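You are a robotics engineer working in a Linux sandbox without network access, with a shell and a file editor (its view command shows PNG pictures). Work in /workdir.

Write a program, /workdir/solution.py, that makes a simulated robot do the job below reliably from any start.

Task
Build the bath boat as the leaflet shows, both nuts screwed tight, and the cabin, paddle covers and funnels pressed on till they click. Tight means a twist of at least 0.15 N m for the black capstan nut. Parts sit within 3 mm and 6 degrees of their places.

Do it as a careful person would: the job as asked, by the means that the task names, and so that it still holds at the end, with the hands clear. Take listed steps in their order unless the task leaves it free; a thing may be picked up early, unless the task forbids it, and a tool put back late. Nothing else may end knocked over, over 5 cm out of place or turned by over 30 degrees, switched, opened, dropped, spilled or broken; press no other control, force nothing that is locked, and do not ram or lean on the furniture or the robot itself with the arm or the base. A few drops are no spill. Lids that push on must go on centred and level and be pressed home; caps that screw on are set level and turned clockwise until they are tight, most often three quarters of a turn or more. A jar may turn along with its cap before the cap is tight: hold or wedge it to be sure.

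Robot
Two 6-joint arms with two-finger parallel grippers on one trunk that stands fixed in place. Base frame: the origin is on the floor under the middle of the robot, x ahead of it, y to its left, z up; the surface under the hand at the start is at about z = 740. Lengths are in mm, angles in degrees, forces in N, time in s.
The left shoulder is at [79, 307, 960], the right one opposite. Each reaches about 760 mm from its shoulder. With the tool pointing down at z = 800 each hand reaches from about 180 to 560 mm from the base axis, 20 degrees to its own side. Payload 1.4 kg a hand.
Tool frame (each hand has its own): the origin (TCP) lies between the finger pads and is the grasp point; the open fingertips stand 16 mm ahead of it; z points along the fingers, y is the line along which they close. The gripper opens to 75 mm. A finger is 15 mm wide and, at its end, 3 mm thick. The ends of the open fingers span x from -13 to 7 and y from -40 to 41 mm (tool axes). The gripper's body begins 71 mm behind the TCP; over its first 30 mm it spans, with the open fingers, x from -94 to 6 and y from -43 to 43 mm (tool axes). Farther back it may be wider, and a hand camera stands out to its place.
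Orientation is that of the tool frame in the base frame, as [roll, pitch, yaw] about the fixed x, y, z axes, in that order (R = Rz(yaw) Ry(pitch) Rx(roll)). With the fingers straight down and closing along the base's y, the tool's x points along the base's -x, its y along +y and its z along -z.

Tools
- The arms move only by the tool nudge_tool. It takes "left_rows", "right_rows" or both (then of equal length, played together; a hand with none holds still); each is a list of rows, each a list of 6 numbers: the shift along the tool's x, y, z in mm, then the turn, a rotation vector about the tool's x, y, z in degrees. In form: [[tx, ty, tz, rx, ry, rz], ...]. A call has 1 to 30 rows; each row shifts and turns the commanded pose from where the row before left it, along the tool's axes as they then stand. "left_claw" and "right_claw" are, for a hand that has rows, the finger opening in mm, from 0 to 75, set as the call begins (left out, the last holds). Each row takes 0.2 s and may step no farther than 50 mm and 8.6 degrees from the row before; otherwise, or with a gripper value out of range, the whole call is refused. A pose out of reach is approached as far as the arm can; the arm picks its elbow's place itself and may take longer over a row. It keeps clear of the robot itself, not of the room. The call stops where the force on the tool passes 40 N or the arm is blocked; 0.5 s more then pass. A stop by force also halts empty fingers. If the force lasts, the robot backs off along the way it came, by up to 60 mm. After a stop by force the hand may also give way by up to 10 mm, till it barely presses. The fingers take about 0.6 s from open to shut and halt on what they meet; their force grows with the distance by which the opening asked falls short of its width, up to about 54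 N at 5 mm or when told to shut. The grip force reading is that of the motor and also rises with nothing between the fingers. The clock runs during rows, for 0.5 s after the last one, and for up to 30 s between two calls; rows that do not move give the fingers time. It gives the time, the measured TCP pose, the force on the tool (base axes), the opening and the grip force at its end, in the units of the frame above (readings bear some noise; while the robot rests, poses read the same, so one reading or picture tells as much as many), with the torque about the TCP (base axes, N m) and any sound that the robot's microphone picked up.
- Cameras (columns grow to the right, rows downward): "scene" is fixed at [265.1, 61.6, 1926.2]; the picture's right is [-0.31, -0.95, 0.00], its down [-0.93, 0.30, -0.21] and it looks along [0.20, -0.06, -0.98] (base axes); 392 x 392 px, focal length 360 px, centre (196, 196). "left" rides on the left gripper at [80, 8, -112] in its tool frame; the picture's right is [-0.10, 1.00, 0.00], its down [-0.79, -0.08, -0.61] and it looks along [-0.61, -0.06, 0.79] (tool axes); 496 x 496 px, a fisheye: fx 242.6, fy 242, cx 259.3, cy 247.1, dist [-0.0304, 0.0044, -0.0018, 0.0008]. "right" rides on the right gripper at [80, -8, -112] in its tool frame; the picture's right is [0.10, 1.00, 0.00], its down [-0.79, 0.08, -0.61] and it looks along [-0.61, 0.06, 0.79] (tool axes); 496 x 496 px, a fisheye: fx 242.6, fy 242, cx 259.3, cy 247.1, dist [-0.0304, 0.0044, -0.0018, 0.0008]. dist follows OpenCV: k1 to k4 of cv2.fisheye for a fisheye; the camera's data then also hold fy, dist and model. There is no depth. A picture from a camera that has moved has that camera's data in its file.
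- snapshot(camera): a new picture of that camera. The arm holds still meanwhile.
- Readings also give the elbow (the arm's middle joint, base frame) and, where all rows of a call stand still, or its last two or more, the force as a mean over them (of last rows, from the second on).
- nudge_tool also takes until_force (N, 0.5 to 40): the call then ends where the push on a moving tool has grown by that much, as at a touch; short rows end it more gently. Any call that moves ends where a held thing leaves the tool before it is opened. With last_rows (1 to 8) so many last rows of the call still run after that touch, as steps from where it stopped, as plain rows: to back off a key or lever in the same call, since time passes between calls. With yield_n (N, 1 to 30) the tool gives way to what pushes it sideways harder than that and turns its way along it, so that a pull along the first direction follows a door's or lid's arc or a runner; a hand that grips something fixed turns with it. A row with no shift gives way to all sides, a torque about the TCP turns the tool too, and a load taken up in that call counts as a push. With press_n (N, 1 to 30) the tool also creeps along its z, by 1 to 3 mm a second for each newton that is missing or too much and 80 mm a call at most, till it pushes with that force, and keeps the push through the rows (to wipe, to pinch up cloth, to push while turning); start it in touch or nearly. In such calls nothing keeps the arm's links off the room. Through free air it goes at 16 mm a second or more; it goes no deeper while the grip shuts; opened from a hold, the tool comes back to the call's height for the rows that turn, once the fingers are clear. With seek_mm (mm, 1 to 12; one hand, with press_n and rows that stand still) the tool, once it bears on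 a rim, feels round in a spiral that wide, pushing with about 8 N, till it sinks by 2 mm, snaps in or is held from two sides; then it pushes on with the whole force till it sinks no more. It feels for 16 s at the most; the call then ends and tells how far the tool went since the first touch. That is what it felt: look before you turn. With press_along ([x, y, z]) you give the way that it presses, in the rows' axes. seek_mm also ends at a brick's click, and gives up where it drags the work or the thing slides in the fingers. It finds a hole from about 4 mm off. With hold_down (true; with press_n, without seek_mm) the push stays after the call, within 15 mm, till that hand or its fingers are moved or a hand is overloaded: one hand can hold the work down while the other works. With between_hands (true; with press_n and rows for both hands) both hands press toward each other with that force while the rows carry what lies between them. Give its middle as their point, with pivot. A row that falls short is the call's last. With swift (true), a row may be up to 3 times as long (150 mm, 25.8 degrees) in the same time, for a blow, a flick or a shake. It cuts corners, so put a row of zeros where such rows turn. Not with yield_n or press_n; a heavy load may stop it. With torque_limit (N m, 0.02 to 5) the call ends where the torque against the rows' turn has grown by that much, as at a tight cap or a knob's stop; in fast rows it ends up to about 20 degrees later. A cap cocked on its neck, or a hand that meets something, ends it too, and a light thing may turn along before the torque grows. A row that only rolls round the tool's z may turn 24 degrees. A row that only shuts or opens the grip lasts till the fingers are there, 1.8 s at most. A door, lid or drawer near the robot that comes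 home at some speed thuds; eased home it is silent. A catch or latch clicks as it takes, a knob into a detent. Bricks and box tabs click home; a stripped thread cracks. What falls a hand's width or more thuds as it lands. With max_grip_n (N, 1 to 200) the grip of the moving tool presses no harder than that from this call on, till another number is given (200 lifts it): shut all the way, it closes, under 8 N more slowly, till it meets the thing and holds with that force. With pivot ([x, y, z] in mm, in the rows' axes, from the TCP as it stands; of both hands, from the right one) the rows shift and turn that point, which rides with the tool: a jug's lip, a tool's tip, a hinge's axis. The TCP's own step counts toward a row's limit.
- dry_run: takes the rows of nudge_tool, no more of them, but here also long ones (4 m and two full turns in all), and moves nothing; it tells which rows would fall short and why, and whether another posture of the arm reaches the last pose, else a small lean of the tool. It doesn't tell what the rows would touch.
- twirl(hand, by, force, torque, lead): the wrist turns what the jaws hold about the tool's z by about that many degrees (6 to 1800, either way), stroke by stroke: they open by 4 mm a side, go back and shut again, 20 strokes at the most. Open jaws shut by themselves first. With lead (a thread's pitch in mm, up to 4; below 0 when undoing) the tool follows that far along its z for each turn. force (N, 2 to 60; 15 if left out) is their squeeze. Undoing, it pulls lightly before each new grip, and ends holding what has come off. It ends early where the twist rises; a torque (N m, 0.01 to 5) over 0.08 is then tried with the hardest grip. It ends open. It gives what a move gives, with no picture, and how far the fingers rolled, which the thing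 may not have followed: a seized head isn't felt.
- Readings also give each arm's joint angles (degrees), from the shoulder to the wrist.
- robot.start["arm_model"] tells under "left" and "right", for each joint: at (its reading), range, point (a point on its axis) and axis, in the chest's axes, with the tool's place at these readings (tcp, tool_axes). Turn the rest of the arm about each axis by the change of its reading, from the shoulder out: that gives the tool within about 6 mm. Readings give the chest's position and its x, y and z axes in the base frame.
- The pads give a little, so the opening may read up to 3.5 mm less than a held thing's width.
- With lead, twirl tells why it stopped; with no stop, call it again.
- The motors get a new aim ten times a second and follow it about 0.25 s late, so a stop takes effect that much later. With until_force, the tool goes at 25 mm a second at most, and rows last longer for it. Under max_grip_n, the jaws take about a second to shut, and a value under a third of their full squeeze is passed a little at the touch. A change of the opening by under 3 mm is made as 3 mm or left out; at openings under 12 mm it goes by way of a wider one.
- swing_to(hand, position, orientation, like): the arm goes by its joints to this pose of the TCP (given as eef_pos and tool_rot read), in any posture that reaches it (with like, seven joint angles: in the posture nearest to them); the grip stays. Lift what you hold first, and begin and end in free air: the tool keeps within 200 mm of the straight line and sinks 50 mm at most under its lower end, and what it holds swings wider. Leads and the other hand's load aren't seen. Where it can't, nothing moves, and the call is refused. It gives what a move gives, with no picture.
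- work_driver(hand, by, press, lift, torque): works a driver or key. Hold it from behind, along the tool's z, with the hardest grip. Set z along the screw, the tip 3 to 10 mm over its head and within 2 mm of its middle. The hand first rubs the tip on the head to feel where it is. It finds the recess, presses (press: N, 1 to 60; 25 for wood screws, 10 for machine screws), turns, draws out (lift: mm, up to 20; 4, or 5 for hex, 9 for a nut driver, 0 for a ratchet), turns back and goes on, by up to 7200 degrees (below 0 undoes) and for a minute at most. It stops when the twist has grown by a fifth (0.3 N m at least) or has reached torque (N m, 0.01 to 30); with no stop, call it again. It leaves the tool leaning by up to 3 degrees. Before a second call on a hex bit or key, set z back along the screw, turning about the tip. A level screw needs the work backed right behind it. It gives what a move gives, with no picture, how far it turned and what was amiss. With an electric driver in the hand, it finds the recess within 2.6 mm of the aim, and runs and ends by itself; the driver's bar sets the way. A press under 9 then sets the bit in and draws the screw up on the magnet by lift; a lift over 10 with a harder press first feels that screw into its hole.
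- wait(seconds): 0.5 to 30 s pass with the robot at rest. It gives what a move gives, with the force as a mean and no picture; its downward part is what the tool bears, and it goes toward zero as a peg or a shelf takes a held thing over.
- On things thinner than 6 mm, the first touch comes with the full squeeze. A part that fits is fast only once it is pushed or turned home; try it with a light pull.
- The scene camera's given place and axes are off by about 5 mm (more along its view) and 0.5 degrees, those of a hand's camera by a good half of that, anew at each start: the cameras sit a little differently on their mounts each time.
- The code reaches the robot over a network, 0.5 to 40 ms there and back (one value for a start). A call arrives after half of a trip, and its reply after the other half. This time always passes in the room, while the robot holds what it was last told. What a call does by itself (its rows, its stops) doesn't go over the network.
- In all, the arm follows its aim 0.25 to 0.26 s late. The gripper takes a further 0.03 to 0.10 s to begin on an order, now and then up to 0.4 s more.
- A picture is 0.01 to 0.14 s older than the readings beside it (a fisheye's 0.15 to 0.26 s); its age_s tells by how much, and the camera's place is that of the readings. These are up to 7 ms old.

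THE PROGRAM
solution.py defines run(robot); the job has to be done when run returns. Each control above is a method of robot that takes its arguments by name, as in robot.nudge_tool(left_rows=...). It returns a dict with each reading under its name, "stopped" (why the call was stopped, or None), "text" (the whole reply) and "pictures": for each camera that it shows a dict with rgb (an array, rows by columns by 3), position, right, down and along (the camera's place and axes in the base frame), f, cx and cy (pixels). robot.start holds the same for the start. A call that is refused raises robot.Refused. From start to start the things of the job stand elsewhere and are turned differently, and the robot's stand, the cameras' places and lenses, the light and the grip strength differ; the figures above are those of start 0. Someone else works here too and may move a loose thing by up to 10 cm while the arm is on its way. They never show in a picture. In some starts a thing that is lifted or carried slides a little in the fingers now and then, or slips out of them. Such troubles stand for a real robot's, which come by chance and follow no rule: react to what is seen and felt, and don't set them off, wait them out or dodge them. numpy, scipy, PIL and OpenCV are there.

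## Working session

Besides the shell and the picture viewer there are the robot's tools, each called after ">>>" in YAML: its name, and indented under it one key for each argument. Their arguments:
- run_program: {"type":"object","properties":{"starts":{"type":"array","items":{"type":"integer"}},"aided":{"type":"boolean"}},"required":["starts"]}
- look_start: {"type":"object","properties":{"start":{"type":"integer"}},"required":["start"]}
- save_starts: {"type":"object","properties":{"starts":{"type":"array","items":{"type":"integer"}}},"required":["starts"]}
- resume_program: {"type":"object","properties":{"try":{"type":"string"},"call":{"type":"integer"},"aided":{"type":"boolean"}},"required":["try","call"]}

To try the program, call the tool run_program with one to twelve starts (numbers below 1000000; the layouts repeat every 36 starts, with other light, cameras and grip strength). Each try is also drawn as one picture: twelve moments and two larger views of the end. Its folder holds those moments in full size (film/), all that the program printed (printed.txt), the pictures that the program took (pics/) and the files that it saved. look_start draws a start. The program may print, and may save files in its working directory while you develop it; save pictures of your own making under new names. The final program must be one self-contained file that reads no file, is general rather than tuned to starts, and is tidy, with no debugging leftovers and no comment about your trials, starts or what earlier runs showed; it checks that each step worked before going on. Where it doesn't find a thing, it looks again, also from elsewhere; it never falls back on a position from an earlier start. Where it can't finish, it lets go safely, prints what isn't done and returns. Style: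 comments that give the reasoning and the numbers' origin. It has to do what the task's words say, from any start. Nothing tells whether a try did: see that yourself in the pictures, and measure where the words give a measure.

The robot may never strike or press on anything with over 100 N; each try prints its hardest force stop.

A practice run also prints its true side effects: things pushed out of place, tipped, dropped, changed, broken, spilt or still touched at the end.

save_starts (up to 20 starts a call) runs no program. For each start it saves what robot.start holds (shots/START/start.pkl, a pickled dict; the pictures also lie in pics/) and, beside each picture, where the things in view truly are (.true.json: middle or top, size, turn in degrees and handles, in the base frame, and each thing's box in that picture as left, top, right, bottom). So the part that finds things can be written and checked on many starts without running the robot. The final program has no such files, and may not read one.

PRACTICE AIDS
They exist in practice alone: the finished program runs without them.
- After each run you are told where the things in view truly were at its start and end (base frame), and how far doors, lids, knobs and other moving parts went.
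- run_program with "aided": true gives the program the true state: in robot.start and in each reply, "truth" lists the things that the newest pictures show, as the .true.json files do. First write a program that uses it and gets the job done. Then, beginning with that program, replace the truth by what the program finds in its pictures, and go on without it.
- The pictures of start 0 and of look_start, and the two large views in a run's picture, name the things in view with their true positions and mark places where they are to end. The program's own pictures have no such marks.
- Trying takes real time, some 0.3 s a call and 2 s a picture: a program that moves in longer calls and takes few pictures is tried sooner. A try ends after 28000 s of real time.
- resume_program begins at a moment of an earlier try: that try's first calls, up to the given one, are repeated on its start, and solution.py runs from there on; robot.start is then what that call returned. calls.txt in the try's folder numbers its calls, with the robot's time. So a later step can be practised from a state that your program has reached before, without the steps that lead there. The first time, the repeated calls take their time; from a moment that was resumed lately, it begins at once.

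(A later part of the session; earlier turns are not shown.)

```bash
cd /workdir && cat src/f_search.py; cat dev/spy.py dev/tail_steps.py dev/t_q.py dev/t_u.py dev/build.py
```

```text
from e_world import *

# ------------------------------------------------------------------- finding

LYING = np.array([4, 4, 0.2, 0.3, 0.3, 5])   # the spread of a pose on the table that isn't refined yet


def hand_mask(picture):
    """The pixels that the hand itself hides, or that lie outside the fisheye's circle."""
    if 'hand' not in picture.maps:
        steps = np.arange(0, picture.size, 4) + 1.5
        pixels = np.stack(np.meshgrid(steps, steps), -1).reshape(-1, 2)
        tool = inv(picture.arm.mount)
        hidden = np.isfinite(cast_scene([(picture.fingers, tool), (HAND_BODY, tool)], picture.rays(pixels))[0])
        hidden = (hidden | ~picture.shows(pixels, 2)).reshape(len(steps), -1).astype(np.uint8)
        picture.maps['hand'] = cv2.resize(cv2.dilate(hidden, np.ones((3, 3))), (picture.size,) * 2,
                                          interpolation=cv2.INTER_NEAREST) > 0
    return picture.maps['hand']


def patches(picture, thing):
    """The places where a patch of the thing's colours suggests that it lies."""
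    like = np.max([picture.likeness(colour) for colour in thing.colours], axis=0)
    mask = ((like > 0.5) & (like > picture.likeness(TABLE)) & ~hand_mask(picture)).astype(np.uint8)
    mask = cv2.morphologyEx(mask, cv2.MORPH_CLOSE, np.ones((3, 3)))
    count, labels, stats, centres = cv2.connectedComponentsWithStats(mask)
    height = apply(thing.stands[-1], thing.shape.middle)[2]
    side = np.sort(thing.shape.high - thing.shape.low)
    places = []
    for i in np.argsort(-stats[1:, 4]) + 1:
        place = picture.on_plane(centres[i], TABLE_Z + height)
        distance = np.linalg.norm(place - picture.T[:3, 3])
        area = stats[i, 4] * (distance / picture.focal[0]) ** 2
        if stats[i, 4] >= 8 and distance < 750 and thing.least < area < 2 * side[1] * side[2]:
            places.append(place)
    return places


def region_match(picture, thing, T, reach):
    """Paint the thing at pose T and slide that over the picture by up to reach mm.

    Returns a score (1: every pixel has its colour and none of them lies just outside) and the pose.
    """
    shape, seen = thing.shape, inv(picture.T) @ T
    pixels = picture.project(apply(seen, shape.corners))
    step = max(1.0, np.ptp(pixels, axis=0).max() / 48)
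    slide = int(reach * picture.focal[0] / np.linalg.norm(apply(seen, shape.middle)) / step) + 1
    columns, rows = (np.arange(a - (3 + slide) * step, b + (3 + slide) * step, step) for a, b in zip(pixels.min(0), pixels.max(0)))
    grid = np.stack(np.meshgrid(columns, rows), -1)
    inner = grid[slide:-slide, slide:-slide]
    painted = cast_scene([(shape, seen)], picture.rays(inner.reshape(-1, 2)), picture.T[2, :3])[1].reshape(inner.shape[:2])
    solid = painted != UNKNOWN
    known = picture.shows(grid, 1) & (picture.sample(grid, hand_mask(picture).astype(np.float32)) < 0.5)
    around = (cv2.dilate(solid.astype(np.uint8), np.ones((5, 5))) > 0) & ~solid
    table = picture.sample(grid, picture.likeness(TABLE))

    def correlate(values, template):
        return cv2.matchTemplate((values * known).astype(np.float32), template.astype(np.float32), cv2.TM_CCORR)

    colours = set(painted[solid]) - {GLARE, SHADED}
    if not colours:
        return 0.0, T
    like = {colour: picture.sample(grid, picture.likeness(colour)) for colour in colours}
    total = sum(correlate(like[colour] - 0.5 * table, painted == colour) for colour in colours)
    total = total - correlate(np.max([like[colour] for colour in colours], axis=0) * (1 - table), around)
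    total /= np.isin(painted, list(colours)).sum()
    row, column = np.unravel_index(np.argmax(total), total.shape)
    middle = apply(T, shape.middle)
    pixel = picture.project(apply(seen, shape.middle)) + step * (np.array([column, row]) - slide)
    return float(total[row, column]), shift(*(picture.on_plane(pixel, middle[2]) - middle)) @ T


def in_view(picture, place, radius):
    """How well a picture shows a ball: the share of it that is clear, over the square of its distance in m."""
    around = place + radius * np.array([[0, 0, 0], [1, 0, 0], [-1, 0, 0], [0, 1, 0], [0, -1, 0], [0.7, 0.7, 0], [-0.7, 0.7, 0],
                                        [0.7, -0.7, 0], [-0.7, -0.7, 0]])
    pixels = picture.project(apply(inv(picture.T), around))
    clear = picture.shows(pixels) & (picture.sample(pixels, hand_mask(picture).astype(np.float32)) < 0.5)
    return clear.mean() ** 4 / (np.linalg.norm(place - picture.T[:3, 3]) / 1000) ** 2


def guess_pose(world, picture, thing, place):
    """Try every way in which the thing could lie at a place. Returns the best score and pose."""
    guesses = []
    for rest in thing.stands:
        span = 360 if rest[2, 2] < 0.99 else 360 / thing.folds if thing.folds else 1
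        for yaw in np.arange(0, span, 15):
            T = shift(place[0], place[1], TABLE_Z) @ turn(z=yaw) @ rest
            guesses.append(region_match(picture, thing, T, 8 + 0.5 * thing.shape.radius))
    guesses.sort(key=lambda guess: -guess[0])
    return [lay(world, picture, thing, T) for score, T in guesses[:4] if score > max(0.2, 0.7 * guesses[0][0])]


def sightings(world, pictures, thing, allowed=lambda place: True):
    """All that looks like the thing in these pictures, as (score, pose), the best first.

    What lies on the table shows at the same place from everywhere; the leaflet's drawings don't.
    """
    places = np.array([place for picture in pictures for place in patches(picture, thing) if allowed(place)]).reshape(-1, 3)
    found, size = [], 12 + 0.6 * thing.shape.radius
    for _ in range(12):
        if len(places) == 0:
            break
        near = np.linalg.norm(places[:, None] - places, axis=2) < size
        group = near[np.argmax(near.sum(1))]
        place, places = np.median(places[group], axis=0), places[~group]
        quality = np.array([in_view(picture, place, 0.8 * thing.shape.radius) for picture in pictures])
        views = [pictures[i] for i in np.argsort(-quality)[:4] if quality[i] >= 0.25 * quality.max()]
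        if group.sum() < 0.5 * len(views):
            continue
        options = []
        for view in views[:2]:
            for score, T in guess_pose(world, view, thing, place):
                regions = [region_match(picture, thing, T, 10)[0] for picture in views]
                options.append((score * np.clip(np.mean(regions) / 0.65, 0, 1), T))
            if max([score for score, T in options], default=0) > 0.55 or not options:
                break
        if options:
            found.append(max(options, key=lambda option: option[0]))
    return sorted(found, key=lambda option: -option[0])


def lay(world, picture, thing, T):
    """Refine a guess of a thing lying on the table. Returns a score and the pose."""
    seen = inv(picture.T) @ T
    G = both(inv(picture.T)) @ lever(T[:3, 3] - apply(T, thing.shape.middle)) * [3, 3, 0.3, 0.3, 0.3, 6]
    covariance = G @ G.T + world.doubt(picture, T)
    fit = search_pose(picture, thing.shape, seen, covariance, world.bodies(picture, thing)[:2])
    return (fit.score + fit.support) / 2, picture.T @ fit.T


def laid_flat(thing, T):
    """The pose nearest to T in which the thing rests."""
    def misfit(pose):
        return np.linalg.norm(twist_to(T, pose)[2:])
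    options = []
    for rest in thing.stands:
        for S in thing.symmetries:
            M = T[:3, :3] @ (rest @ S)[:3, :3].T
            yaw = heading((M[0, 0] + M[1, 1], M[1, 0] - M[0, 1]))
            options.append(shift(*apply(T, thing.shape.middle)[:2], TABLE_Z) @ turn(z=yaw) @ rest @ S)
    return min(options, key=misfit)


def footprint(thing, T):
    return cv2.convexHull(apply(T, thing.shape.corners)[:, :2].astype(np.float32))


def gap_to(outline, place):
    """How far a place lies outside a convex outline (negative: inside)."""
    return -cv2.pointPolygonTest(outline, (float(place[0]), float(place[1])), True)


def assign(world, pictures, things, allowed=lambda place: True):
    """Give each of these things the best of its sightings that no other thing has taken."""
    taken = [footprint(thing, thing.T) for thing in world.things if thing.T is not None and not thing.holder]

    def free(place):
        return allowed(place) and all(gap_to(outline, place) > 3 for outline in taken)
    found = {}
    for thing in things:   # twins share their shape, and so their sightings
        if thing.shape not in found:
            found[thing.shape] = sightings(world, pictures, thing, free)
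    options = [(score, thing, T) for thing in things for score, T in found[thing.shape]]
    for score, thing, T in sorted(options, key=lambda option: -option[0]):
        if score > 0.27 and thing.T is None and free(apply(T, thing.shape.middle)):
            world.place(thing, laid_flat(thing, T), LYING)
            taken.append(footprint(thing, thing.T))
# development only: logging wrappers; exec'd inside the built solution
import pickle,time,contextlib,traceback,sys,os
np.set_printoptions(precision=1,suppress=True,linewidth=200)
LOOKS=open('looks.pkl','wb');REC=[None];BASE=[0]
def ncall(): return REC[0].n+BASE[0]
def _wrap(cls,name,before=None,after=None):
    f=getattr(cls,name)
    def g(self,*a,**k):
        if before: before(self,*a,**k)
        r=f(self,*a,**k)
        if after: after(self,r,*a,**k)
        return r
    setattr(cls,name,g)
_seen=[]
def _obs(w,r,p,thing=None,*a,**k):
    if thing is None or getattr(p,'n',None)!=REC[0].n: return
    _seen.append(f"{thing.name.split()[-1][:5]}{'' if r else '!'} {w.last.score:.2f}/{w.last.support:.2f}/{w.last.length:.0f}")
    pickle.dump((p.n,p.T,p.arm.side,p.arm.mount,p.arm.opening,thing.name,w.last.T,w.last.score,bool(r),{t.name:inv(p.T)@t.pose() for t in w.things if t.T is not None}),LOOKS);LOOKS.flush()
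def _look(w,p,arm): p.n=REC[0].n;_seen.clear()
_wrap(World,'observe',after=_obs);_wrap(World,'look',after=_look)
_wrap(Hands,'see',after=lambda h,r,arm,*t,**k: print(f'  #{REC[0].n} see',' '.join(_seen)))
def lean(T): return round(float(np.degrees(np.arccos(np.clip(-T[2,2],-1,1)))))
_wrap(Hands,'pick',lambda h,t,hold: print(f' pick {t.name} {hold.arm.side} at',t.middle()[:2].round(),'lean',lean(t.T@hold.pose),'w',hold.width,'skew',hold.skew,f'cost {hold.cost:.1f} call',ncall()),
      lambda h,r,t,hold: print('  held: span',hold.arm.span,'pinch',apply(t.T,hold.middle),'planned',apply(inv(hold.pose),hold.middle),'turned',twist_to(inv(hold.pose),t.T)[3:]))
_wrap(Hands,'put_down',lambda h,t,T: print(f' put {t.name} at',apply(T,t.shape.middle)[:2].round(),'lean',lean(T@inv(t.T)),'call',ncall()))
_wrap(Hands,'insert',lambda h,t,s,b,S,*a: print(f' insert {t.name} lean',lean(b.T@s.T@S@inv(t.T)),'call',ncall()))
def _read(a,r,reply):
    extra={k:v for k,v in reply.items() if not k.startswith(('left','right','chest')) and k not in('t','text','pictures','truth','arm_model') and v}
    if extra and REC[0]: print(f'  #{REC[0].n}',extra)
_wrap(Arm,'read',after=_read)
def save_job(job,step):
    r=job.robot;pics=job.pictures;job.pictures=[];job.robot=job.world.robot=None;g=job.grips;job.grips={}
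    for a in job.world.arms: a.robot=None;a.reply={k:v for k,v in a.reply.items() if k!='pictures'}
    state=dict(P=job.world.P,table=job.world.table,arms=[{k:v for k,v in vars(a).items() if k not in('robot','held')} for a in job.world.arms],
      things={t.name:t.T for t in job.things},tab={k:v for k,v in vars(job.table).items() if k!='world'},boat=[t.name for t in job.boat],step=step,call=ncall(),t=r.last['t'])
    pickle.dump(state,open(f'state{step}.pkl','wb'))
    job.robot=job.world.robot=r;job.pictures=pics;job.grips=g
    for a in job.world.arms: a.robot=r
def load_job(rec):
    """Find the saved state whose clock and pose match the resumed start."""
    import glob
    for f in sorted(glob.glob('/workdir/runs/*/state*.pkl'),reverse=True):
        st=pickle.load(open(f,'rb'))
        if abs(st['t']-rec.start['t'])<0.15: break
    else: raise RuntimeError('no state')
    start=dict(rec.start);first=pickle.load(open('/workdir/shots/0/start.pkl','rb'))
    rec.start={**first,**{k:v for k,v in start.items() if k!='pictures'}}
    job=Job(rec);job.world.P=st['P'];job.world.table=st['table']
    for a,v in zip(job.world.arms,st['arms']): vars(a).update(v)
    for t in job.things: t.T=st['things'][t.name]
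    job.table=Table.__new__(Table);vars(job.table).update(st['tab']);job.table.world=job.world
    job.boat=[job.part[n] for n in st['boat']];job.hands=Hands(job.world,job.table,job.boat);job.grips={};BASE[0]=st['call']
    print('resumed',f);return job,st['step']
def drive(robot,steps_of,last=99):
    rec=REC[0]=Recorder(robot);out=[]
    with open('log.txt','w',buffering=1) as f, contextlib.redirect_stdout(f):
        try:
            if robot.start['t']>1: job,done=load_job(rec)
            else: job,done=Job(rec),-1
            for k,(name,step) in enumerate(steps_of(job)):
                if done<k<=last:
                    t0=time.process_time();print('==',k,name,'call',ncall());step();save_job(job,k);out.append(f'{k}:{ncall()}');print(f'   cpu {time.process_time()-t0:.0f}')
        except BaseException as e:
            traceback.print_exc(file=f);out.append(repr(e)[:150])
    print(' '.join(out))

TRUE={'rudder':'rudder','wheels':'wheels','bar':'bar','deck':'deck','nut':'nut','cabin':'boat cabin','roof':'roof','funnel':'funnel','wheelhouse':'wheelhouse','ring':'ring','mast':'mast'}
def report(job,slot):
    seen=REC[0].seen;th=job.part[slot.part];key=TRUE.get(slot.part.split()[-1],slot.part.split()[0]+' paddle')
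    ref=[t for t in seen if 'hull' in t['name']];me=[t for t in seen if key in t['name']]
    if not ref or not me: return
    H=frame(turn(z=ref[0]['yaw']),ref[0]['centre'])@shift(*-job.part['hull'].shape.middle)
    T=slot.T;b=slot.base
    while b!='hull': s=[s for s in SLOTS if s.part==b][0];T=s.T@T;b=s.base
    t=min(me,key=lambda t:np.linalg.norm(t['centre']-apply(H@T,th.shape.middle)))
    print('  TRUE',slot.part,apply(inv(H),t['centre'])-apply(T,th.shape.middle),'yaw',wrap(t['yaw']-ref[0]['yaw']),'tilt',t['tilt'],'hull',ref[0]['centre'],ref[0]['yaw'])
_wrap(Hands,'tow',lambda h,t: print(' tow',t.name,t.middle().round(),'call',ncall()))
_wrap(Job,'find',lambda j,t: print(' find',t.name,'call',ncall()),lambda j,r,t: print('  found at',t.middle().round(),'up',t.T[2,:3],'call',ncall()))
exec(open('/workdir/dev/spy.py').read())
def steps_of(job):
    return [('survey',lambda:(job.survey(),job.take_stock())),('moor',lambda:job.persist(job.moor))]+[(s.part,lambda s=s:(job.persist(job.mount,s),report(job,s))) for s in SLOTS]
def run(robot): drive(robot,steps_of)
# offline feasibility of the whole plan on the saved starts (true poses)
from tools import *
import os
GR={}
def fake(s):
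    st=pickle.load(open(f'/workdir/shots/{s}/start.pkl','rb'))
    j=Job(SimpleNamespace(start=st));TR=truths(s);rng=np.random.default_rng(s)
    for th in j.things:
        if th.name in TR:
            t=TR[th.name];P=true_poses(t,th)
            if 'funnel' in th.name: P=[frame(turn(z=t['yaw'])@turn(x=t['tilt']),t['centre'])@shift(*-th.shape.middle)]
            if th.name=='wheels': P=[frame(turn(z=t['yaw']),t['centre'])]
            th.T=laid_flat(th,P[0] if 'cover' not in th.name else P[s%2])
    if 'wheels' in TR and 'mast' in TR: j.part['holder'].T=shift(*TR['wheels']['centre'][:2],740)@turn(z=TR['mast']['yaw'])
    j.table=Table(j.world,[]);j.table.ground=(grown(j.table.ground.astype(np.uint8),16)>0)&(depth_in(j.table.room)>40)
    return j
def play(j,th,goal,lean=55):
    if th.T is None: return '-'
    if th.shape not in GR: GR[th.shape]=Grips(th)
    g=GR[th.shape];o=''
    for _ in range(6):
        r=Route(j.table,th,g,goal);h=r.first_hold();c=h.cost
        if not np.isfinite(c):
            try:
                arm,touch,way=j.table.tow(th);o+=f'TOW{arm.side[0]}{np.degrees(np.arccos(-(th.T@touch)[2,2])):.0f}({way[0]:.0f},{way[1]:.0f}) ';th.T=shift(*way)@th.T;continue
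            except Setback: pass
            if goal is not None: th.T=goal
            return o+'XXX'
        arm=h.arm;th.T=shift(*th.middle())@turn(z=h.skew)@shift(*-th.middle())@th.T;o+='~'*(h.skew!=0);T=th.T@h.pose;ln=lambda T:int(round(np.degrees(np.arccos(-T[2,2].clip(-1,1)))))
        th.T=inv(T)@th.T;th.holder=arm;arm.opening=arm.span=h.width;arm.held=th;arm.planned=h
        P,sym=r.next_stop();o+=f'{arm.side[0].upper()}{ln(T)}>{ln(P@inv(th.T))}'+(f'w{h.width:.0f}' if len(th.pinches)>1 else '')+' '
        th.T=P;th.holder=arm.held=None
        if sym is not None or goal is None: return o
    return o+'LOOP'
if __name__=='__main__':
  for s in map(int,sys.argv[1:]):
    j=fake(s);hull=j.part['hull'];t0=time.time();GR={t.shape:GR[t.name] for t in j.things if t.name in GR}
    B,block=j.table.berth(hull,[j.part['holder'],j.part['deck']])
    o=[f'{s}: ({hull.T[0,3]:.0f},{hull.T[1,3]:.0f},{heading(hull.T[:,0]):.0f})'+('' if B is None else f'->({B[0,3]:.0f},{B[1,3]:.0f},{heading(B[:,0]):.0f})')]
    for th in block: o.append('clr '+th.name.split()[-1][:4]+' '+play(j,th,None))
    if B is not None: o.append('hull '+play(j,hull,B))
    for sl in SLOTS:
        th=j.part[sl.part]
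        if j.part[sl.base].T is None: continue
        goal=j.part[sl.base].T@sl.T
        o.append(sl.part.split()[-1][:4]+' '+play(j,th,goal,3 if 'nut' in sl.part else 55));th.T=goal
    GR={t.name:GR[t.shape] for t in j.things if t.shape in GR}
    print('|'.join(o if os.environ.get('ALL') else o[:1]+[x for x in o[1:] if 'XXX' in x or '~' in x or 'LOOP' in x or 'TOW' in x or x.count('>')>2 or x[:4]=='deck']),f'{time.time()-t0:.0f}s',flush=True)
from t_q import *
import t_q
def upto(s,name):
    j=fake(s);hull=j.part['hull']
    B,block=j.table.berth(hull,[j.part['holder'],j.part['deck']])
    for th in block: play(j,th,None)
    if B is not None: hull.T=B
    for sl in SLOTS:
        th=j.part[sl.part];goal=j.part[sl.base].T@sl.T
        if sl.part==name: return j,th,goal
        th.T=goal
def table(j,th,P,play):
    g=Grips(th);rel=j.table.relief(th)
    for arm in j.world.arms:
        T=((P@th.symmetries)[:,None]@g.poses).reshape(-1,4,4);op=np.minimum(np.tile(g.widths+play,len(th.symmetries)),75)
        lean=np.arccos(np.clip(-T[:,2,2],-1,1))/RAD
        tips=T[:,2,3]+16*T[:,2,2]-6*np.abs(T[:,2,0])-(op/2+3)*np.abs(T[:,2,1])
        back=T@shift(z=-BACK_OFF);M=arm.margin(arm.joints_for(np.stack([T,back,raised(T,45)])))
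        pts=np.concatenate([fingers_at(p,op) for p in(T,(T+back)/2,back)],1)
        B=apply(T,BODY_POINTS);Bb=apply(back,BODY_POINTS)
        F=np.array([tips>740.8,M[0]>3,M.min(0)>3,rel.room[cells(B)].all(1)&rel.room[cells(Bb)].all(1),B[...,0].min(1)>SHELF,Bb[...,0].min(1)>SHELF,rel.admits(arm,T)&rel.admits(arm,back),rel.over(pts,2)>.8,np.zeros(len(T),bool)])
        first=F.argmin(0);o={}
        for k in np.flatnonzero(lean<60):
            key=(int(round(lean[k]))*int(np.sign(T[k,0,2])),'camlow' if T[k,2,0]<0 else 'camup');o[key]=max(o.get(key,0),first[k])
        print('  ',arm.side,' '.join(f"{a}{b[3]}:{['tips','-','reach2','room','shelf','shelf2','body','fing','OK'][v]}" for (a,b),v in sorted(o.items()) if v>1))
if __name__=='__main__':
  for a in sys.argv[1:]:
    s,name=a.split(':');j,th,goal=upto(int(s),name);print(a,j.part['hull'].T[:2,3],heading(j.part['hull'].T[:,0]),'max h',j.table.relief(th).height.max());table(j,th,th.T,14);print('  goal');table(j,th,goal,8)
# concatenates src/*.py into solution.py; with an argument appends dev/<arg>.py as a development tail
import glob,re,sys
parts=[]
for f in sorted(glob.glob('/workdir/src/[a-z]_*.py')):
    parts.append(re.sub(r'^from [a-z]_\w+ import \*\n','',open(f).read(),flags=re.M).strip('\n'))
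text='\n\n\n'.join(parts)+'\n'
if len(sys.argv)==1: text=re.sub(r'^.*# dbg\n','',text,flags=re.M)
else:
    text="import os\nos.environ['OMP_NUM_THREADS']=os.environ['OPENBLAS_NUM_THREADS']='1'\n"+text+"\n\nimport sys\nsys.path.insert(0,'/workdir/dev')\nfrom harness import *\n"+open(f'/workdir/dev/{sys.argv[1]}.py').read()
open('/workdir/solution.py','w').write(text)
```

```bash
cd /workdir/dev && export OMP_NUM_THREADS=1 && cat tools.py sub.py t_r.py && python3 t_u.py 6:rudder 16:rudder 5:rudder
```

```text
from vis import *
from harness import *
from j_job import *
NAMES={'blue boat hull':['hull'],'steel ballast bar':['ballast bar'],'orange paddle wheels':['wheels'],'yellow rudder':['rudder'],'brown boat deck':['deck'],'teal cabin roof':['roof'],'cream wheelhouse':['wheelhouse'],'white mast':['mast'],'life ring':['life ring'],'black capstan nut':['first nut','second nut'],'red paddle cover':['red cover'],'green paddle cover':['green cover'],'white boat cabin':['cabin'],'yellow boat funnel':['first funnel','second funnel']}
def load(s):
    j=pickle.load(open(f'/workdir/tmp/job{s}.pkl','rb'))
    for p in j.pictures:
        p.rgb=p.raw.astype(np.float32)*(TABLE_RGB/p.table).astype(np.float32);p.rgb/=p.lighting()[...,None]
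        p.T=p.arm.pose_at(p.q+p.play*np.eye(6)[0])@p.arm.mount
    return j
def truths(s):
    D={}
    for t in truth(s):
        D[[n for n in NAMES[t['name']] if n not in D][0]]=t
    return D
def true_poses(t,thing):
    c=np.array(t['centre']);n=thing.name;Z=turn(z=t['yaw']);Rs=[Z]
    if 'cover' in n: Rs=[Z,Z@turn(z=180)]
    if t['tilt']>20:
        if 'funnel' in n: Rs=[turn(z=a)@turn(y=90) for a in range(0,360,15)]
        else: Rs=[Z@turn(x=a*t['tilt']) for a in(1,-1)]
    return [frame(R,c)@shift(*-thing.shape.middle) for R in Rs]
def sub(p,*pairs):
    p='/workdir/'+p;s=open(p).read()
    for a,b in pairs:
        assert a in s,(p,a)
        s=s.replace(a,b)
    open(p,'w').write(s)
def between(p,a,b,new):
    p='/workdir/'+p;s=open(p).read();i=s.index(a);j=s.index(b,i) if b else len(s)
    open(p,'w').write(s[:i]+new+s[j:])
from t_q import *
import t_q
def why(j,th,P,play):
    g=t_q.GR[th.shape];rel=j.table.relief(th);o=[]
    for arm in j.world.arms:
        T=((P@th.symmetries)[:,None]@g.poses).reshape(-1,4,4);op=np.minimum(np.tile(g.widths+play,len(th.symmetries)),75)
        lean=np.arccos(np.clip(-T[:,2,2],-1,1))/RAD
        tips=T[:,2,3]+16*T[:,2,2]-6*np.abs(T[:,2,0])-(op/2+3)*np.abs(T[:,2,1])
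        back=T@shift(z=-BACK_OFF);M=arm.margin(arm.joints_for(np.stack([T,back,raised(T,45)])))
        pts=np.concatenate([fingers_at(p,op) for p in(T,(T+back)/2,back)],1)
        B=apply(T,BODY_POINTS)
        F=[lean<55,tips>740.8,M[0]>3,M.min(0)>3,rel.room[cells(B)].all(1),rel.admits(arm,T),rel.admits(arm,back),rel.over(pts,2)>.8]
        ok=np.cumprod(F,0)>0;o.append(str(ok.sum(1))+str(sorted(set(lean[ok[-1]].round().astype(int)))[::2]).replace('np.int64',''))
    return ' '.join(o)
op=t_q.play
def spy(j,th,goal,lean=55):
    T=th.T;r=op(j,th,goal,lean)
    if 'XXX' in r:
        print(' ',th.name,T[:2,3].round(),'pick',why(j,th,T,14),'goal',why(j,th,goal,8))
    return r
for s in map(int,sys.argv[1:]):
    j=fake(s);hull=j.part['hull'];print(s)
    B,block=j.table.berth(hull,[j.part['holder'],j.part['deck']])
    for th in block: spy(j,th,None)
    if B is not None: spy(j,hull,B)
    for sl in SLOTS:
        th=j.part[sl.part];goal=j.part[sl.base].T@sl.T;spy(j,th,goal,3 if 'nut' in sl.part else 55);th.T=goal
6:rudder [394.  12.] -90.0 max h 827.0
   left 
   right 48l:OK 58l:body
  goal
   left -20u:reach2 -10u:OK 0u:OK 10l:OK 20l:OK 30l:OK 40l:OK
   right 40l:OK 50l:OK 60l:OK
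16:rudder [394. -60.] 114.00000000000001 max h 827.0
   left 
   right 22l:OK 32l:OK 42l:body 52l:body
  goal
   left 
   right -10u:reach2 0u:OK 10l:OK 20l:OK 30l:OK 40l:OK 50l:reach2
5:rudder [402. -12.] -90.0 max h 827.0
   left -22u:reach2 -12u:OK -2u:OK 8l:OK 18l:OK 28l:shelf2 38l:shelf2 48l:shelf2 58l:shelf
   right -22u:fing -12u:OK -2u:OK 8l:OK 18l:OK 28l:shelf2 38l:shelf2 38u:shelf 48l:shelf2 48u:shelf 58l:shelf 58u:shelf
  goal
   left -20u:reach2 -10u:OK 0u:OK 10l:OK 20l:OK 30l:OK 40l:OK
   right 30l:reach2 40l:OK 50l:OK 60l:OK
```

```bash
cd /workdir && cat src/c_vision.py; cat dev/harness.py
```

```text
from a_geometry import *

# -------------------------------------------------------------------- vision

TABLE_Z = 740.0
TABLE_RGB = np.array([170.0, 150.0, 123.0])   # pictures are scaled so that the table has this colour

# Chroma is red - green and blue - green, both over the brightness. Sheen and shade move a paint along
# a line in it. Per colour: that line's two ends, the spread about it, and the range of brightness (table: 1).
PAINT = {
    TABLE: ((0.11, -0.15), (0.25, -0.31), 0.025, (0.45, 1.08)), BLUE: ((-0.08, 0.2), (-0.55, 0.85), 0.09, (0.1, 1.1)),
    BROWN: ((0.46, -0.37), (0.7, -0.5), 0.05, (0.15, 1.1)), ORANGE: ((0.7, -0.52), (1.1, -0.7), 0.07, (0.25, 1.2)),
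    YELLOW: ((0.22, -0.62), (0.42, -0.95), 0.1, (0.3, 1.5)), TEAL: ((-0.35, -0.18), (-0.9, -0.18), 0.07, (0.15, 1.1)),
    GREEN: ((-0.22, -0.42), (-0.72, -0.8), 0.09, (0.15, 1.3)), RED: ((0.7, -0.17), (1.45, -0.15), 0.08, (0.15, 1.2)),
    PURPLE: ((0.3, 0.25), (0.65, 0.95), 0.12, (0.15, 1.1)), WHITE: ((0.03, -0.08), (0.1, -0.13), 0.035, (1.12, 4)),
    CREAM: ((0.03, -0.12), (0.17, -0.3), 0.035, (1.2, 4)), STEEL: ((-0.02, -0.03), (0.08, -0.1), 0.025, (0.85, 4)),
    BLACK: ((0.05, -0.06), (0.2, -0.24), 0.04, (0.0, 0.43)), WOOD: ((0.33, -0.33), (0.48, -0.42), 0.04, (0.25, 1.2)),
    PANE: ((-0.05, -0.02), (-0.4, 0.25), 0.06, (0.1, 0.75)), HAND: ((0.07, -0.08), (0.23, -0.26), 0.04, (0.0, 0.48)),
    SHADED: ((0.02, -0.06), (0.25, -0.31), 0.04, (0.35, 4)),
}
NEUTRAL = PALE + (BLACK, HAND, STRIPED, SHADED)
TONE = np.zeros(SHADED + 2)   # 1: brighter than whatever borders on it, -1: darker
TONE[[WHITE, CREAM]], TONE[[BLACK, HAND, PANE]] = 1, -1


def chroma(rgb):
    light = rgb.mean(-1) + 3
    return (rgb[..., 0] - rgb[..., 1]) / light, (rgb[..., 2] - rgb[..., 1]) / light, light / TABLE_RGB.mean()


def likeness(features, colour, lenient=False):
    """0 to 1: how well pixels match a colour. Lenient, it lets deep shade pass, and sheen that halves the chroma."""
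    if colour == GLARE:
        return np.full(features[0].shape, 0.8)
    if colour == STRIPED:
        return np.maximum(likeness(features, RED, lenient), likeness((*features[:2], features[2] + 0.5), WHITE, lenient))
    u, v, light = features
    if colour == BLACK:   # it may gleam, and is a plain grey then
        light = np.where(u - v < 0.2, np.minimum(light, np.maximum(0.3, light - 0.55)), light)
    (u0, v0), (u1, v1), spread, (darkest, brightest) = PAINT[colour]
    grain = 0.006 / light   # dark pixels are grainier
    if lenient:
        u0, v0, spread, grain = (u0 + 0.06) / 2, (v0 - 0.06) / 2, 1.25 * spread, 2.5 * grain
        darkest, brightest = 0.3 * darkest, 1.4 * brightest
    u, v, du, dv = u - u0, v - v0, u1 - u0, v1 - v0
    along = np.clip((u * du + v * dv) / (du * du + dv * dv), 0, 1)
    off = ((u - along * du) ** 2 + (v - along * dv) ** 2) / (spread + grain) ** 2
    off = off + (np.maximum(np.maximum(darkest - light, light - brightest), 0) / 0.06) ** 2
    return 1 / (1 + off * off / 8)


class Picture:
    """One picture with its lens. self.T is the camera's pose (x right, y down, z ahead)."""

    def __init__(self, data, usual=TABLE_RGB):
        self.focal = np.array([data['f'], data['fy']], float)
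        self.centre = np.array([data['cx'], data['cy']], float)
        self.dist = np.array(data['dist'], float)
        axes = Rotation.from_matrix(np.c_[data['right'], data['down'], data['along']]).as_matrix()
        self.T = frame(axes, data['position'])
        self.raw = np.asarray(data['rgb'])
        self.size = self.raw.shape[0]
        self.table = self.table_colour(usual)
        gain = (TABLE_RGB / self.table).astype(np.float32)
        self.rgb = self.raw * gain
        self.rgb[(self.raw > 248).all(-1)] = 255 * gain.min()   # burnt out, so there is no cast to undo
        self.rgb /= self.lighting()[..., None]
        self.maps = {}

    def table_colour(self, usual):
        """The median colour where the middle of the table is in view: it undoes colour cast and exposure."""
        pixels = np.stack(np.meshgrid(*[np.arange(0, self.size, 5)] * 2), -1).reshape(-1, 2)
        x, y, _ = self.on_plane(pixels, TABLE_Z).T
        rgb = self.raw[pixels[:, 1], pixels[:, 0]].astype(float)
        u, v, light = chroma(rgb)
        table = (np.abs(x - 460) < 170) & (np.abs(y) < 450) & (np.hypot(u - 0.15, v + 0.2) < 0.15) & (light > 0.5)
        return np.median(rgb[table], axis=0) if table.sum() > 150 else usual

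    def lighting(self):
        """How bright the table is round each pixel: this takes out the arm's soft shadow."""
        u, v, light = chroma(cv2.resize(self.rgb, None, fx=0.25, fy=0.25, interpolation=cv2.INTER_AREA))
        weight, local = likeness((u, v, np.minimum(light, 1)), TABLE), 1.0
        for above in (1.5, 1.15, 1.12, 1.12):
            w = (weight * (light < above * local) * (light > 0.72 * local)).astype(np.float32)
            local = (cv2.GaussianBlur(w * light, (0, 0), 6) + 0.02) / (cv2.GaussianBlur(w, (0, 0), 6) + 0.02)
        return cv2.resize(local.astype(np.float32), (self.size, self.size))

    def on_plane(self, pixels, z):
        """Where the rays through these pixels meet a level plane; far off if they don't."""
        rays = self.rays(pixels) @ self.T[:3, :3].T
        return self.T[:3, 3] + rays * ((z - self.T[2, 3]) / np.minimum(rays[..., 2:], -0.02))

    def project(self, X):
        """Pixels of points given in the camera's frame."""
        r = np.hypot(X[..., 0], X[..., 1]) + 1e-9
        theta = np.arctan2(r, X[..., 2])
        t2, k = np.minimum(theta * theta, 2), self.dist
        return self.centre + self.focal * X[..., :2] * (theta * (1 + t2 * (k[0] + t2 * (k[1] + t2 * (k[2] + t2 * k[3])))) / r)[..., None]

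    def rays(self, pixels):
        xy = (np.asarray(pixels, float) - self.centre) / self.focal
        bent = np.linalg.norm(xy, axis=-1, keepdims=True) + 1e-9
        theta, k = bent, self.dist
        for _ in range(5):
            t2 = theta * theta
            theta = bent / (1 + t2 * (k[0] + t2 * (k[1] + t2 * (k[2] + t2 * k[3]))))
        return np.concatenate([xy * np.sin(theta) / bent, np.cos(theta)], -1)

    def shows(self, pixels, margin=5):
        inside = (pixels.min(-1) > margin) & (pixels.max(-1) < self.size - 1 - margin)
        return inside & (np.linalg.norm(pixels - self.centre, axis=-1) < 252 - margin)   # the fisheye's circle

    def sample(self, pixels, image=None):
        flat = pixels.reshape(len(pixels), -1, 2).astype(np.float32)
        image = self.rgb if image is None else image
        values = cv2.remap(image, flat, None, cv2.INTER_LINEAR, borderMode=cv2.BORDER_REPLICATE)
        return values.reshape(pixels.shape[:-1] + image.shape[2:])

    def likeness(self, colour):
        if colour not in self.maps:
            self.maps[colour] = (255 * likeness(chroma(cv2.GaussianBlur(self.rgb, (0, 0), 0.7)), colour)).astype(np.uint8)
        return self.maps[colour] / np.float32(255)


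class Edges:
    """The edge points of a shape that a picture should show, with the colours on both sides."""

    def __init__(self, picture, shape, T, others=(), spacing=1.5):
        scale = picture.focal[0] / max(np.linalg.norm(apply(T, shape.middle)), 90)
        stride = max(1, int(spacing / (scale * shape.spacing)))
        point, tangent, concave = shape.outline(-T[:3, :3].T @ T[:3, 3], stride)
        P = apply(T, point)
        keep = picture.shows(picture.project(P)) & (P[:, 2] > 5)
        bodies = [(shape, T)] + list(others)
        distance = np.linalg.norm(P, axis=1)
        keep[keep] = cast_scene(bodies, unit(P[keep]))[0] > distance[keep] - 0.7
        point, tangent, concave, P, distance = point[keep], tangent[keep], concave[keep], P[keep], distance[keep]
        pixel = picture.project(P)
        along = picture.project(P + 0.1 * tangent @ T[:3, :3].T) - pixel
        length = np.linalg.norm(along, axis=1) * 10 * shape.spacing * stride
        normal = unit(along)[:, ::-1] * [1, -1]
        probes = picture.rays(np.vstack([pixel + s * normal for s in (-0.25, 0.25, -1.8, 1.8)]))
        depth, colour, owner = (x.reshape(4, -1) for x in cast_scene(bodies, probes, picture.T[2, :3]))
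        # Drop points that something nearer borders on, those that aren't on this shape's skin,
        # and creases so close to a border that the picture can't show the two apart.
        keep = ~((owner > 0) & (depth < distance - 2)).any(0) & (owner[:2] == 0).any(0)
        keep &= (colour[0] != colour[1]) | ((colour[2] == colour[0]) & (colour[3] == colour[0]))
        keep &= (colour[0] == colour[1]) | (colour[2] != colour[3])
        solid = (colour != UNKNOWN) & (colour != GLARE)
        colour = colour[2:]
        keep &= solid[:2].any(0) & solid[2:].any(0)
        self.point, self.tangent, self.colour = point[keep], tangent[keep], colour[:, keep]
        self.border = (self.colour[0] != self.colour[1]) & (self.colour != GLARE).all(0)
        # A shaded pale face against the table hardly shows, and its own shadow is easily taken for it.
        self.border &= ~((self.colour == SHADED).any(0) & (self.colour == UNKNOWN).any(0))
        self.hued = self.border & ~np.isin(self.colour, NEUTRAL + (UNKNOWN, PANE)).all(0)
        self.weight = (np.minimum(length, 6) * np.where(concave, 0.25, 1))[keep] * np.where(self.border, 1, 0.6)
        self.place(picture, T)

    def place(self, picture, T):
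        P, tangent = apply(T, self.point), self.tangent @ T[:3, :3].T
        self.pixel = picture.project(P)
        self.normal = unit(picture.project(P + 0.1 * tangent) - self.pixel)[:, ::-1] * [1, -1]
        across = unit(cross(P, tangent))
        gain = 10 * ((picture.project(P + 0.1 * across) - self.pixel) * self.normal).sum(1, keepdims=True)
        self.jacobian = gain * np.c_[across, cross(P - T[:3, 3], across) * RAD]

    def search(self, picture, reach):
        """For each point, the offset (px) of the best edge along its normal and a 0 to 1 trust in it."""
        step = 0.5 if reach < 5 else 1.0
        lag = int(round(2 / step))
        s = np.arange(-int(reach / step) - lag, int(reach / step) + lag + 1) * step
        line = self.pixel[:, None] + s[:, None] * self.normal[:, None]
        aside = 0.7 * self.normal[:, None, ::-1] * [1, -1]
        profile = (picture.sample(line + aside) + picture.sample(line - aside)) / 2
        features = chroma(profile)
        like = np.zeros((2,) + profile.shape[:2])
        for colour in set(self.colour.ravel()) - {UNKNOWN}:
            rows = (self.colour == colour).any(0)
            sure, may = np.zeros_like(like)
            sure[rows], may[rows] = (likeness([f[rows] for f in features], SHADED if colour in PALE else colour, lenient)
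                                     for lenient in (False, True))
            for side in (0, 1):
                like[side] += may * (self.colour[side] == colour)[:, None]
                free = (self.colour[side] == UNKNOWN) & (self.colour[1 - side] == colour)
                like[side][free] = 1 - (0.5 if colour in NEUTRAL else 0.85) * sure[free]
        fits = (0.08 + like[0][:, :-2 * lag]) * (0.08 + like[1][:, 2 * lag:])
        tone = (TONE[self.colour[1]] - TONE[self.colour[0]])[:, None]
        fits *= np.where(tone * (features[2][:, 2 * lag:] - features[2][:, :-2 * lag]) < 0, 0.2, 1)
        # Shadow and shading scale a colour. The direction in colour space that best tells the two sides
        # apart (Fisher's) therefore discounts both, and a shadow beside an edge doesn't shift it.
        before, after = profile[:, :-2 * lag], profile[:, 2 * lag:]
        direction = after - before
        spread_a, spread_b = 0.1 * before, 0.1 * after
        noise = 5.0 ** 2
        aa, bb, ab = noise + (spread_a ** 2).sum(-1), noise + (spread_b ** 2).sum(-1), (spread_a * spread_b).sum(-1)
        da, db, det = (direction * spread_a).sum(-1), (direction * spread_b).sum(-1), aa * bb - ab * ab
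        direction = (direction - spread_a * ((bb * da - ab * db) / det)[..., None]
                     - spread_b * ((aa * db - ab * da) / det)[..., None]) / noise
        direction /= np.sqrt(np.maximum((direction * (after - before)).sum(-1), 1e-6))[..., None]
        half = max(1, lag // 2)
        slope = profile[:, 2 * half:] - profile[:, :-2 * half]
        n = fits.shape[1]
        left, mid, right = ((slope[:, lag - half + k:lag - half + k + n] * direction).sum(-1) for k in (-1, 0, 1))
        peak = (mid >= left) & (mid > right) & (mid > 0)
        strength = np.where(peak, mid * mid / (mid * mid + np.where(self.hued, 1.0, 0.2)[:, None]), 0) * fits
        s = s[lag:-lag]
        best = np.argmax(strength * np.exp(-0.5 * (s / (0.7 * reach)) ** 2), axis=1)
        rows = np.arange(len(best))
        left, mid, right = left[rows, best], mid[rows, best], right[rows, best]
        fraction = np.clip(0.5 * (right - left) / np.maximum(2 * mid - left - right, 1e-6), -0.5, 0.5)
        # Light bleeds into the dark side of an edge: by 0.4 px at full contrast, as parts of known size show.
        before, after = before[rows, best].mean(1), after[rows, best].mean(1)
        return s[best] + step * fraction + 0.4 * (after - before) / (after + before + 1), np.minimum(strength[rows, best], 1)


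class Fit:
    """A pose in the camera's frame and its information matrix.

    score is the share of the outline (length, in px) that matched; support is that share among
    the edges which fix the worst direction: long sides that match don't vouch for the ends.
    """

    def __init__(self, T, information=np.zeros((6, 6)), score=0.0, support=0.0, length=0.0):
        self.T, self.information, self.score, self.support, self.length = T, information, score, support, length


def fit_pose(picture, shape, T, prior, others=(), reaches=(6, 4, 2.5, 2), anchor=None, spacing=1.5):
    """Pull a shape's outline onto the picture's edges. prior is the information that ties it to anchor."""
    anchor = T if anchor is None else anchor
    edges = None
    for k, reach in enumerate(reaches):
        if edges is None or k == len(reaches) - 1 or moved > 1.5:
            edges, moved = Edges(picture, shape, T, others, spacing if reach < 5 else max(spacing, 3)), 0
        else:
            edges.place(picture, T)
        if len(edges.point) < 8:
            return Fit(T)
        offset, trust = edges.search(picture, reach)
        if reach > 5:   # from afar only borders between colours can be told apart
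            trust = trust * edges.border
        J, step = edges.jacobian, np.zeros(6)
        for width in np.geomspace(0.6 * reach, max(0.45, 0.18 * reach), 6):
            # Edge errors are about 0.4 px and alike over some 8 px of outline.
            weight = edges.weight * trust / (1 + ((offset - J @ step) / width) ** 2) ** 1.5 / (8 * 0.4 ** 2)
            information = (J.T * weight) @ J
            step = np.linalg.solve(information + prior + 1e-6 * np.eye(6),
                                   J.T @ (weight * offset) + prior @ twist_to(T, anchor))
        moved += np.abs(J @ step).max()
        T = twisted(T, step)
    good = trust * np.exp(-0.5 * ((offset - J @ step) / 0.7) ** 2)
    weight = edges.weight * np.where(edges.border, 1, 0.35)
    support = eigh((J.T * weight * good) @ J + 3 * prior, (J.T * weight) @ J + 3 * prior, eigvals_only=True)[0]
    return Fit(T, information, weight @ good / weight.sum(), support, weight.sum())


def search_pose(picture, shape, T, covariance, others=()):
    """fit_pose, searching as widely as the covariance of the expected pose T calls for."""
    edges = Edges(picture, shape, T, others, 6)
    if len(edges.point) < 4:
        return Fit(T)
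    reach = min(2.5 * np.sqrt(((edges.jacobian @ covariance) * edges.jacobian).sum(1).max()), 40)
    reaches = [r for r in (32, 20, 12, 7, 4.5) if r < 1.5 * reach] + [3, 2, 2]
    return fit_pose(picture, shape, T, np.linalg.inv(covariance), others, reaches)
import pickle,cv2,numpy as np,time,traceback,copy
cv2.setNumThreads(1)
def pack(r):
    r=dict(r)
    if r.get('pictures'):
        r['pictures']={k:{**p,'rgb':cv2.imencode('.png',np.asarray(p['rgb']),[cv2.IMWRITE_PNG_COMPRESSION,1])[1]} for k,p in r['pictures'].items()}
    return r
def unpack(r):
    r=dict(r)
    if r.get('pictures'):
        r['pictures']={k:{**p,'rgb':cv2.imdecode(p['rgb'],cv2.IMREAD_COLOR)} for k,p in r['pictures'].items()}
    return r
class Recorder:
    """Logs every call and its reply to calls.pkl (a stream of pickles)."""
    def __init__(s,robot):
        s.seen=[];s.robot=robot;s.start=robot.start;s.Refused=robot.Refused;s.n=0;s.f=open('calls.pkl','wb');s.put('start',{},robot.start);s.last=robot.start
    def put(s,name,kw,r): pickle.dump((name,kw,pack(r)),s.f);s.f.flush()
    def __getattr__(s,name):
        if name.startswith('__'): raise AttributeError(name)
        def call(**kw):
            r=getattr(s.robot,name)(**kw);s.n+=1;s.put(name,kw,r);s.last=r if 't' in r else s.last;s.seen=r.get('truth') or s.seen;return r
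        return call
def stream(path):
    L=[]
    with open(path,'rb') as f:
        while True:
            try: L.append(pickle.load(f))
            except EOFError: return L
class Ended(BaseException): pass
class Replay:
    class Refused(Exception): pass
    def __init__(s,run,n=0):
        s.L=stream(f'/workdir/runs/{run}/calls.pkl');s.start=unpack(s.L[0][2]);s.n=n
    def __getattr__(s,name):
        if name.startswith('__'): raise AttributeError(name)
        def call(**kw):
            k=s.n+1
            while k<len(s.L) and s.L[k][0]!='snapshot': k+=1
            if name!='snapshot':
                k-=1
                while s.L[k][0]=='snapshot': k-=1
                return {**s.L[k][2],'stopped':None,'text':''}
            if k>=len(s.L): raise Ended(k)
            s.n=k;return unpack(s.L[k][2])
        return call
```

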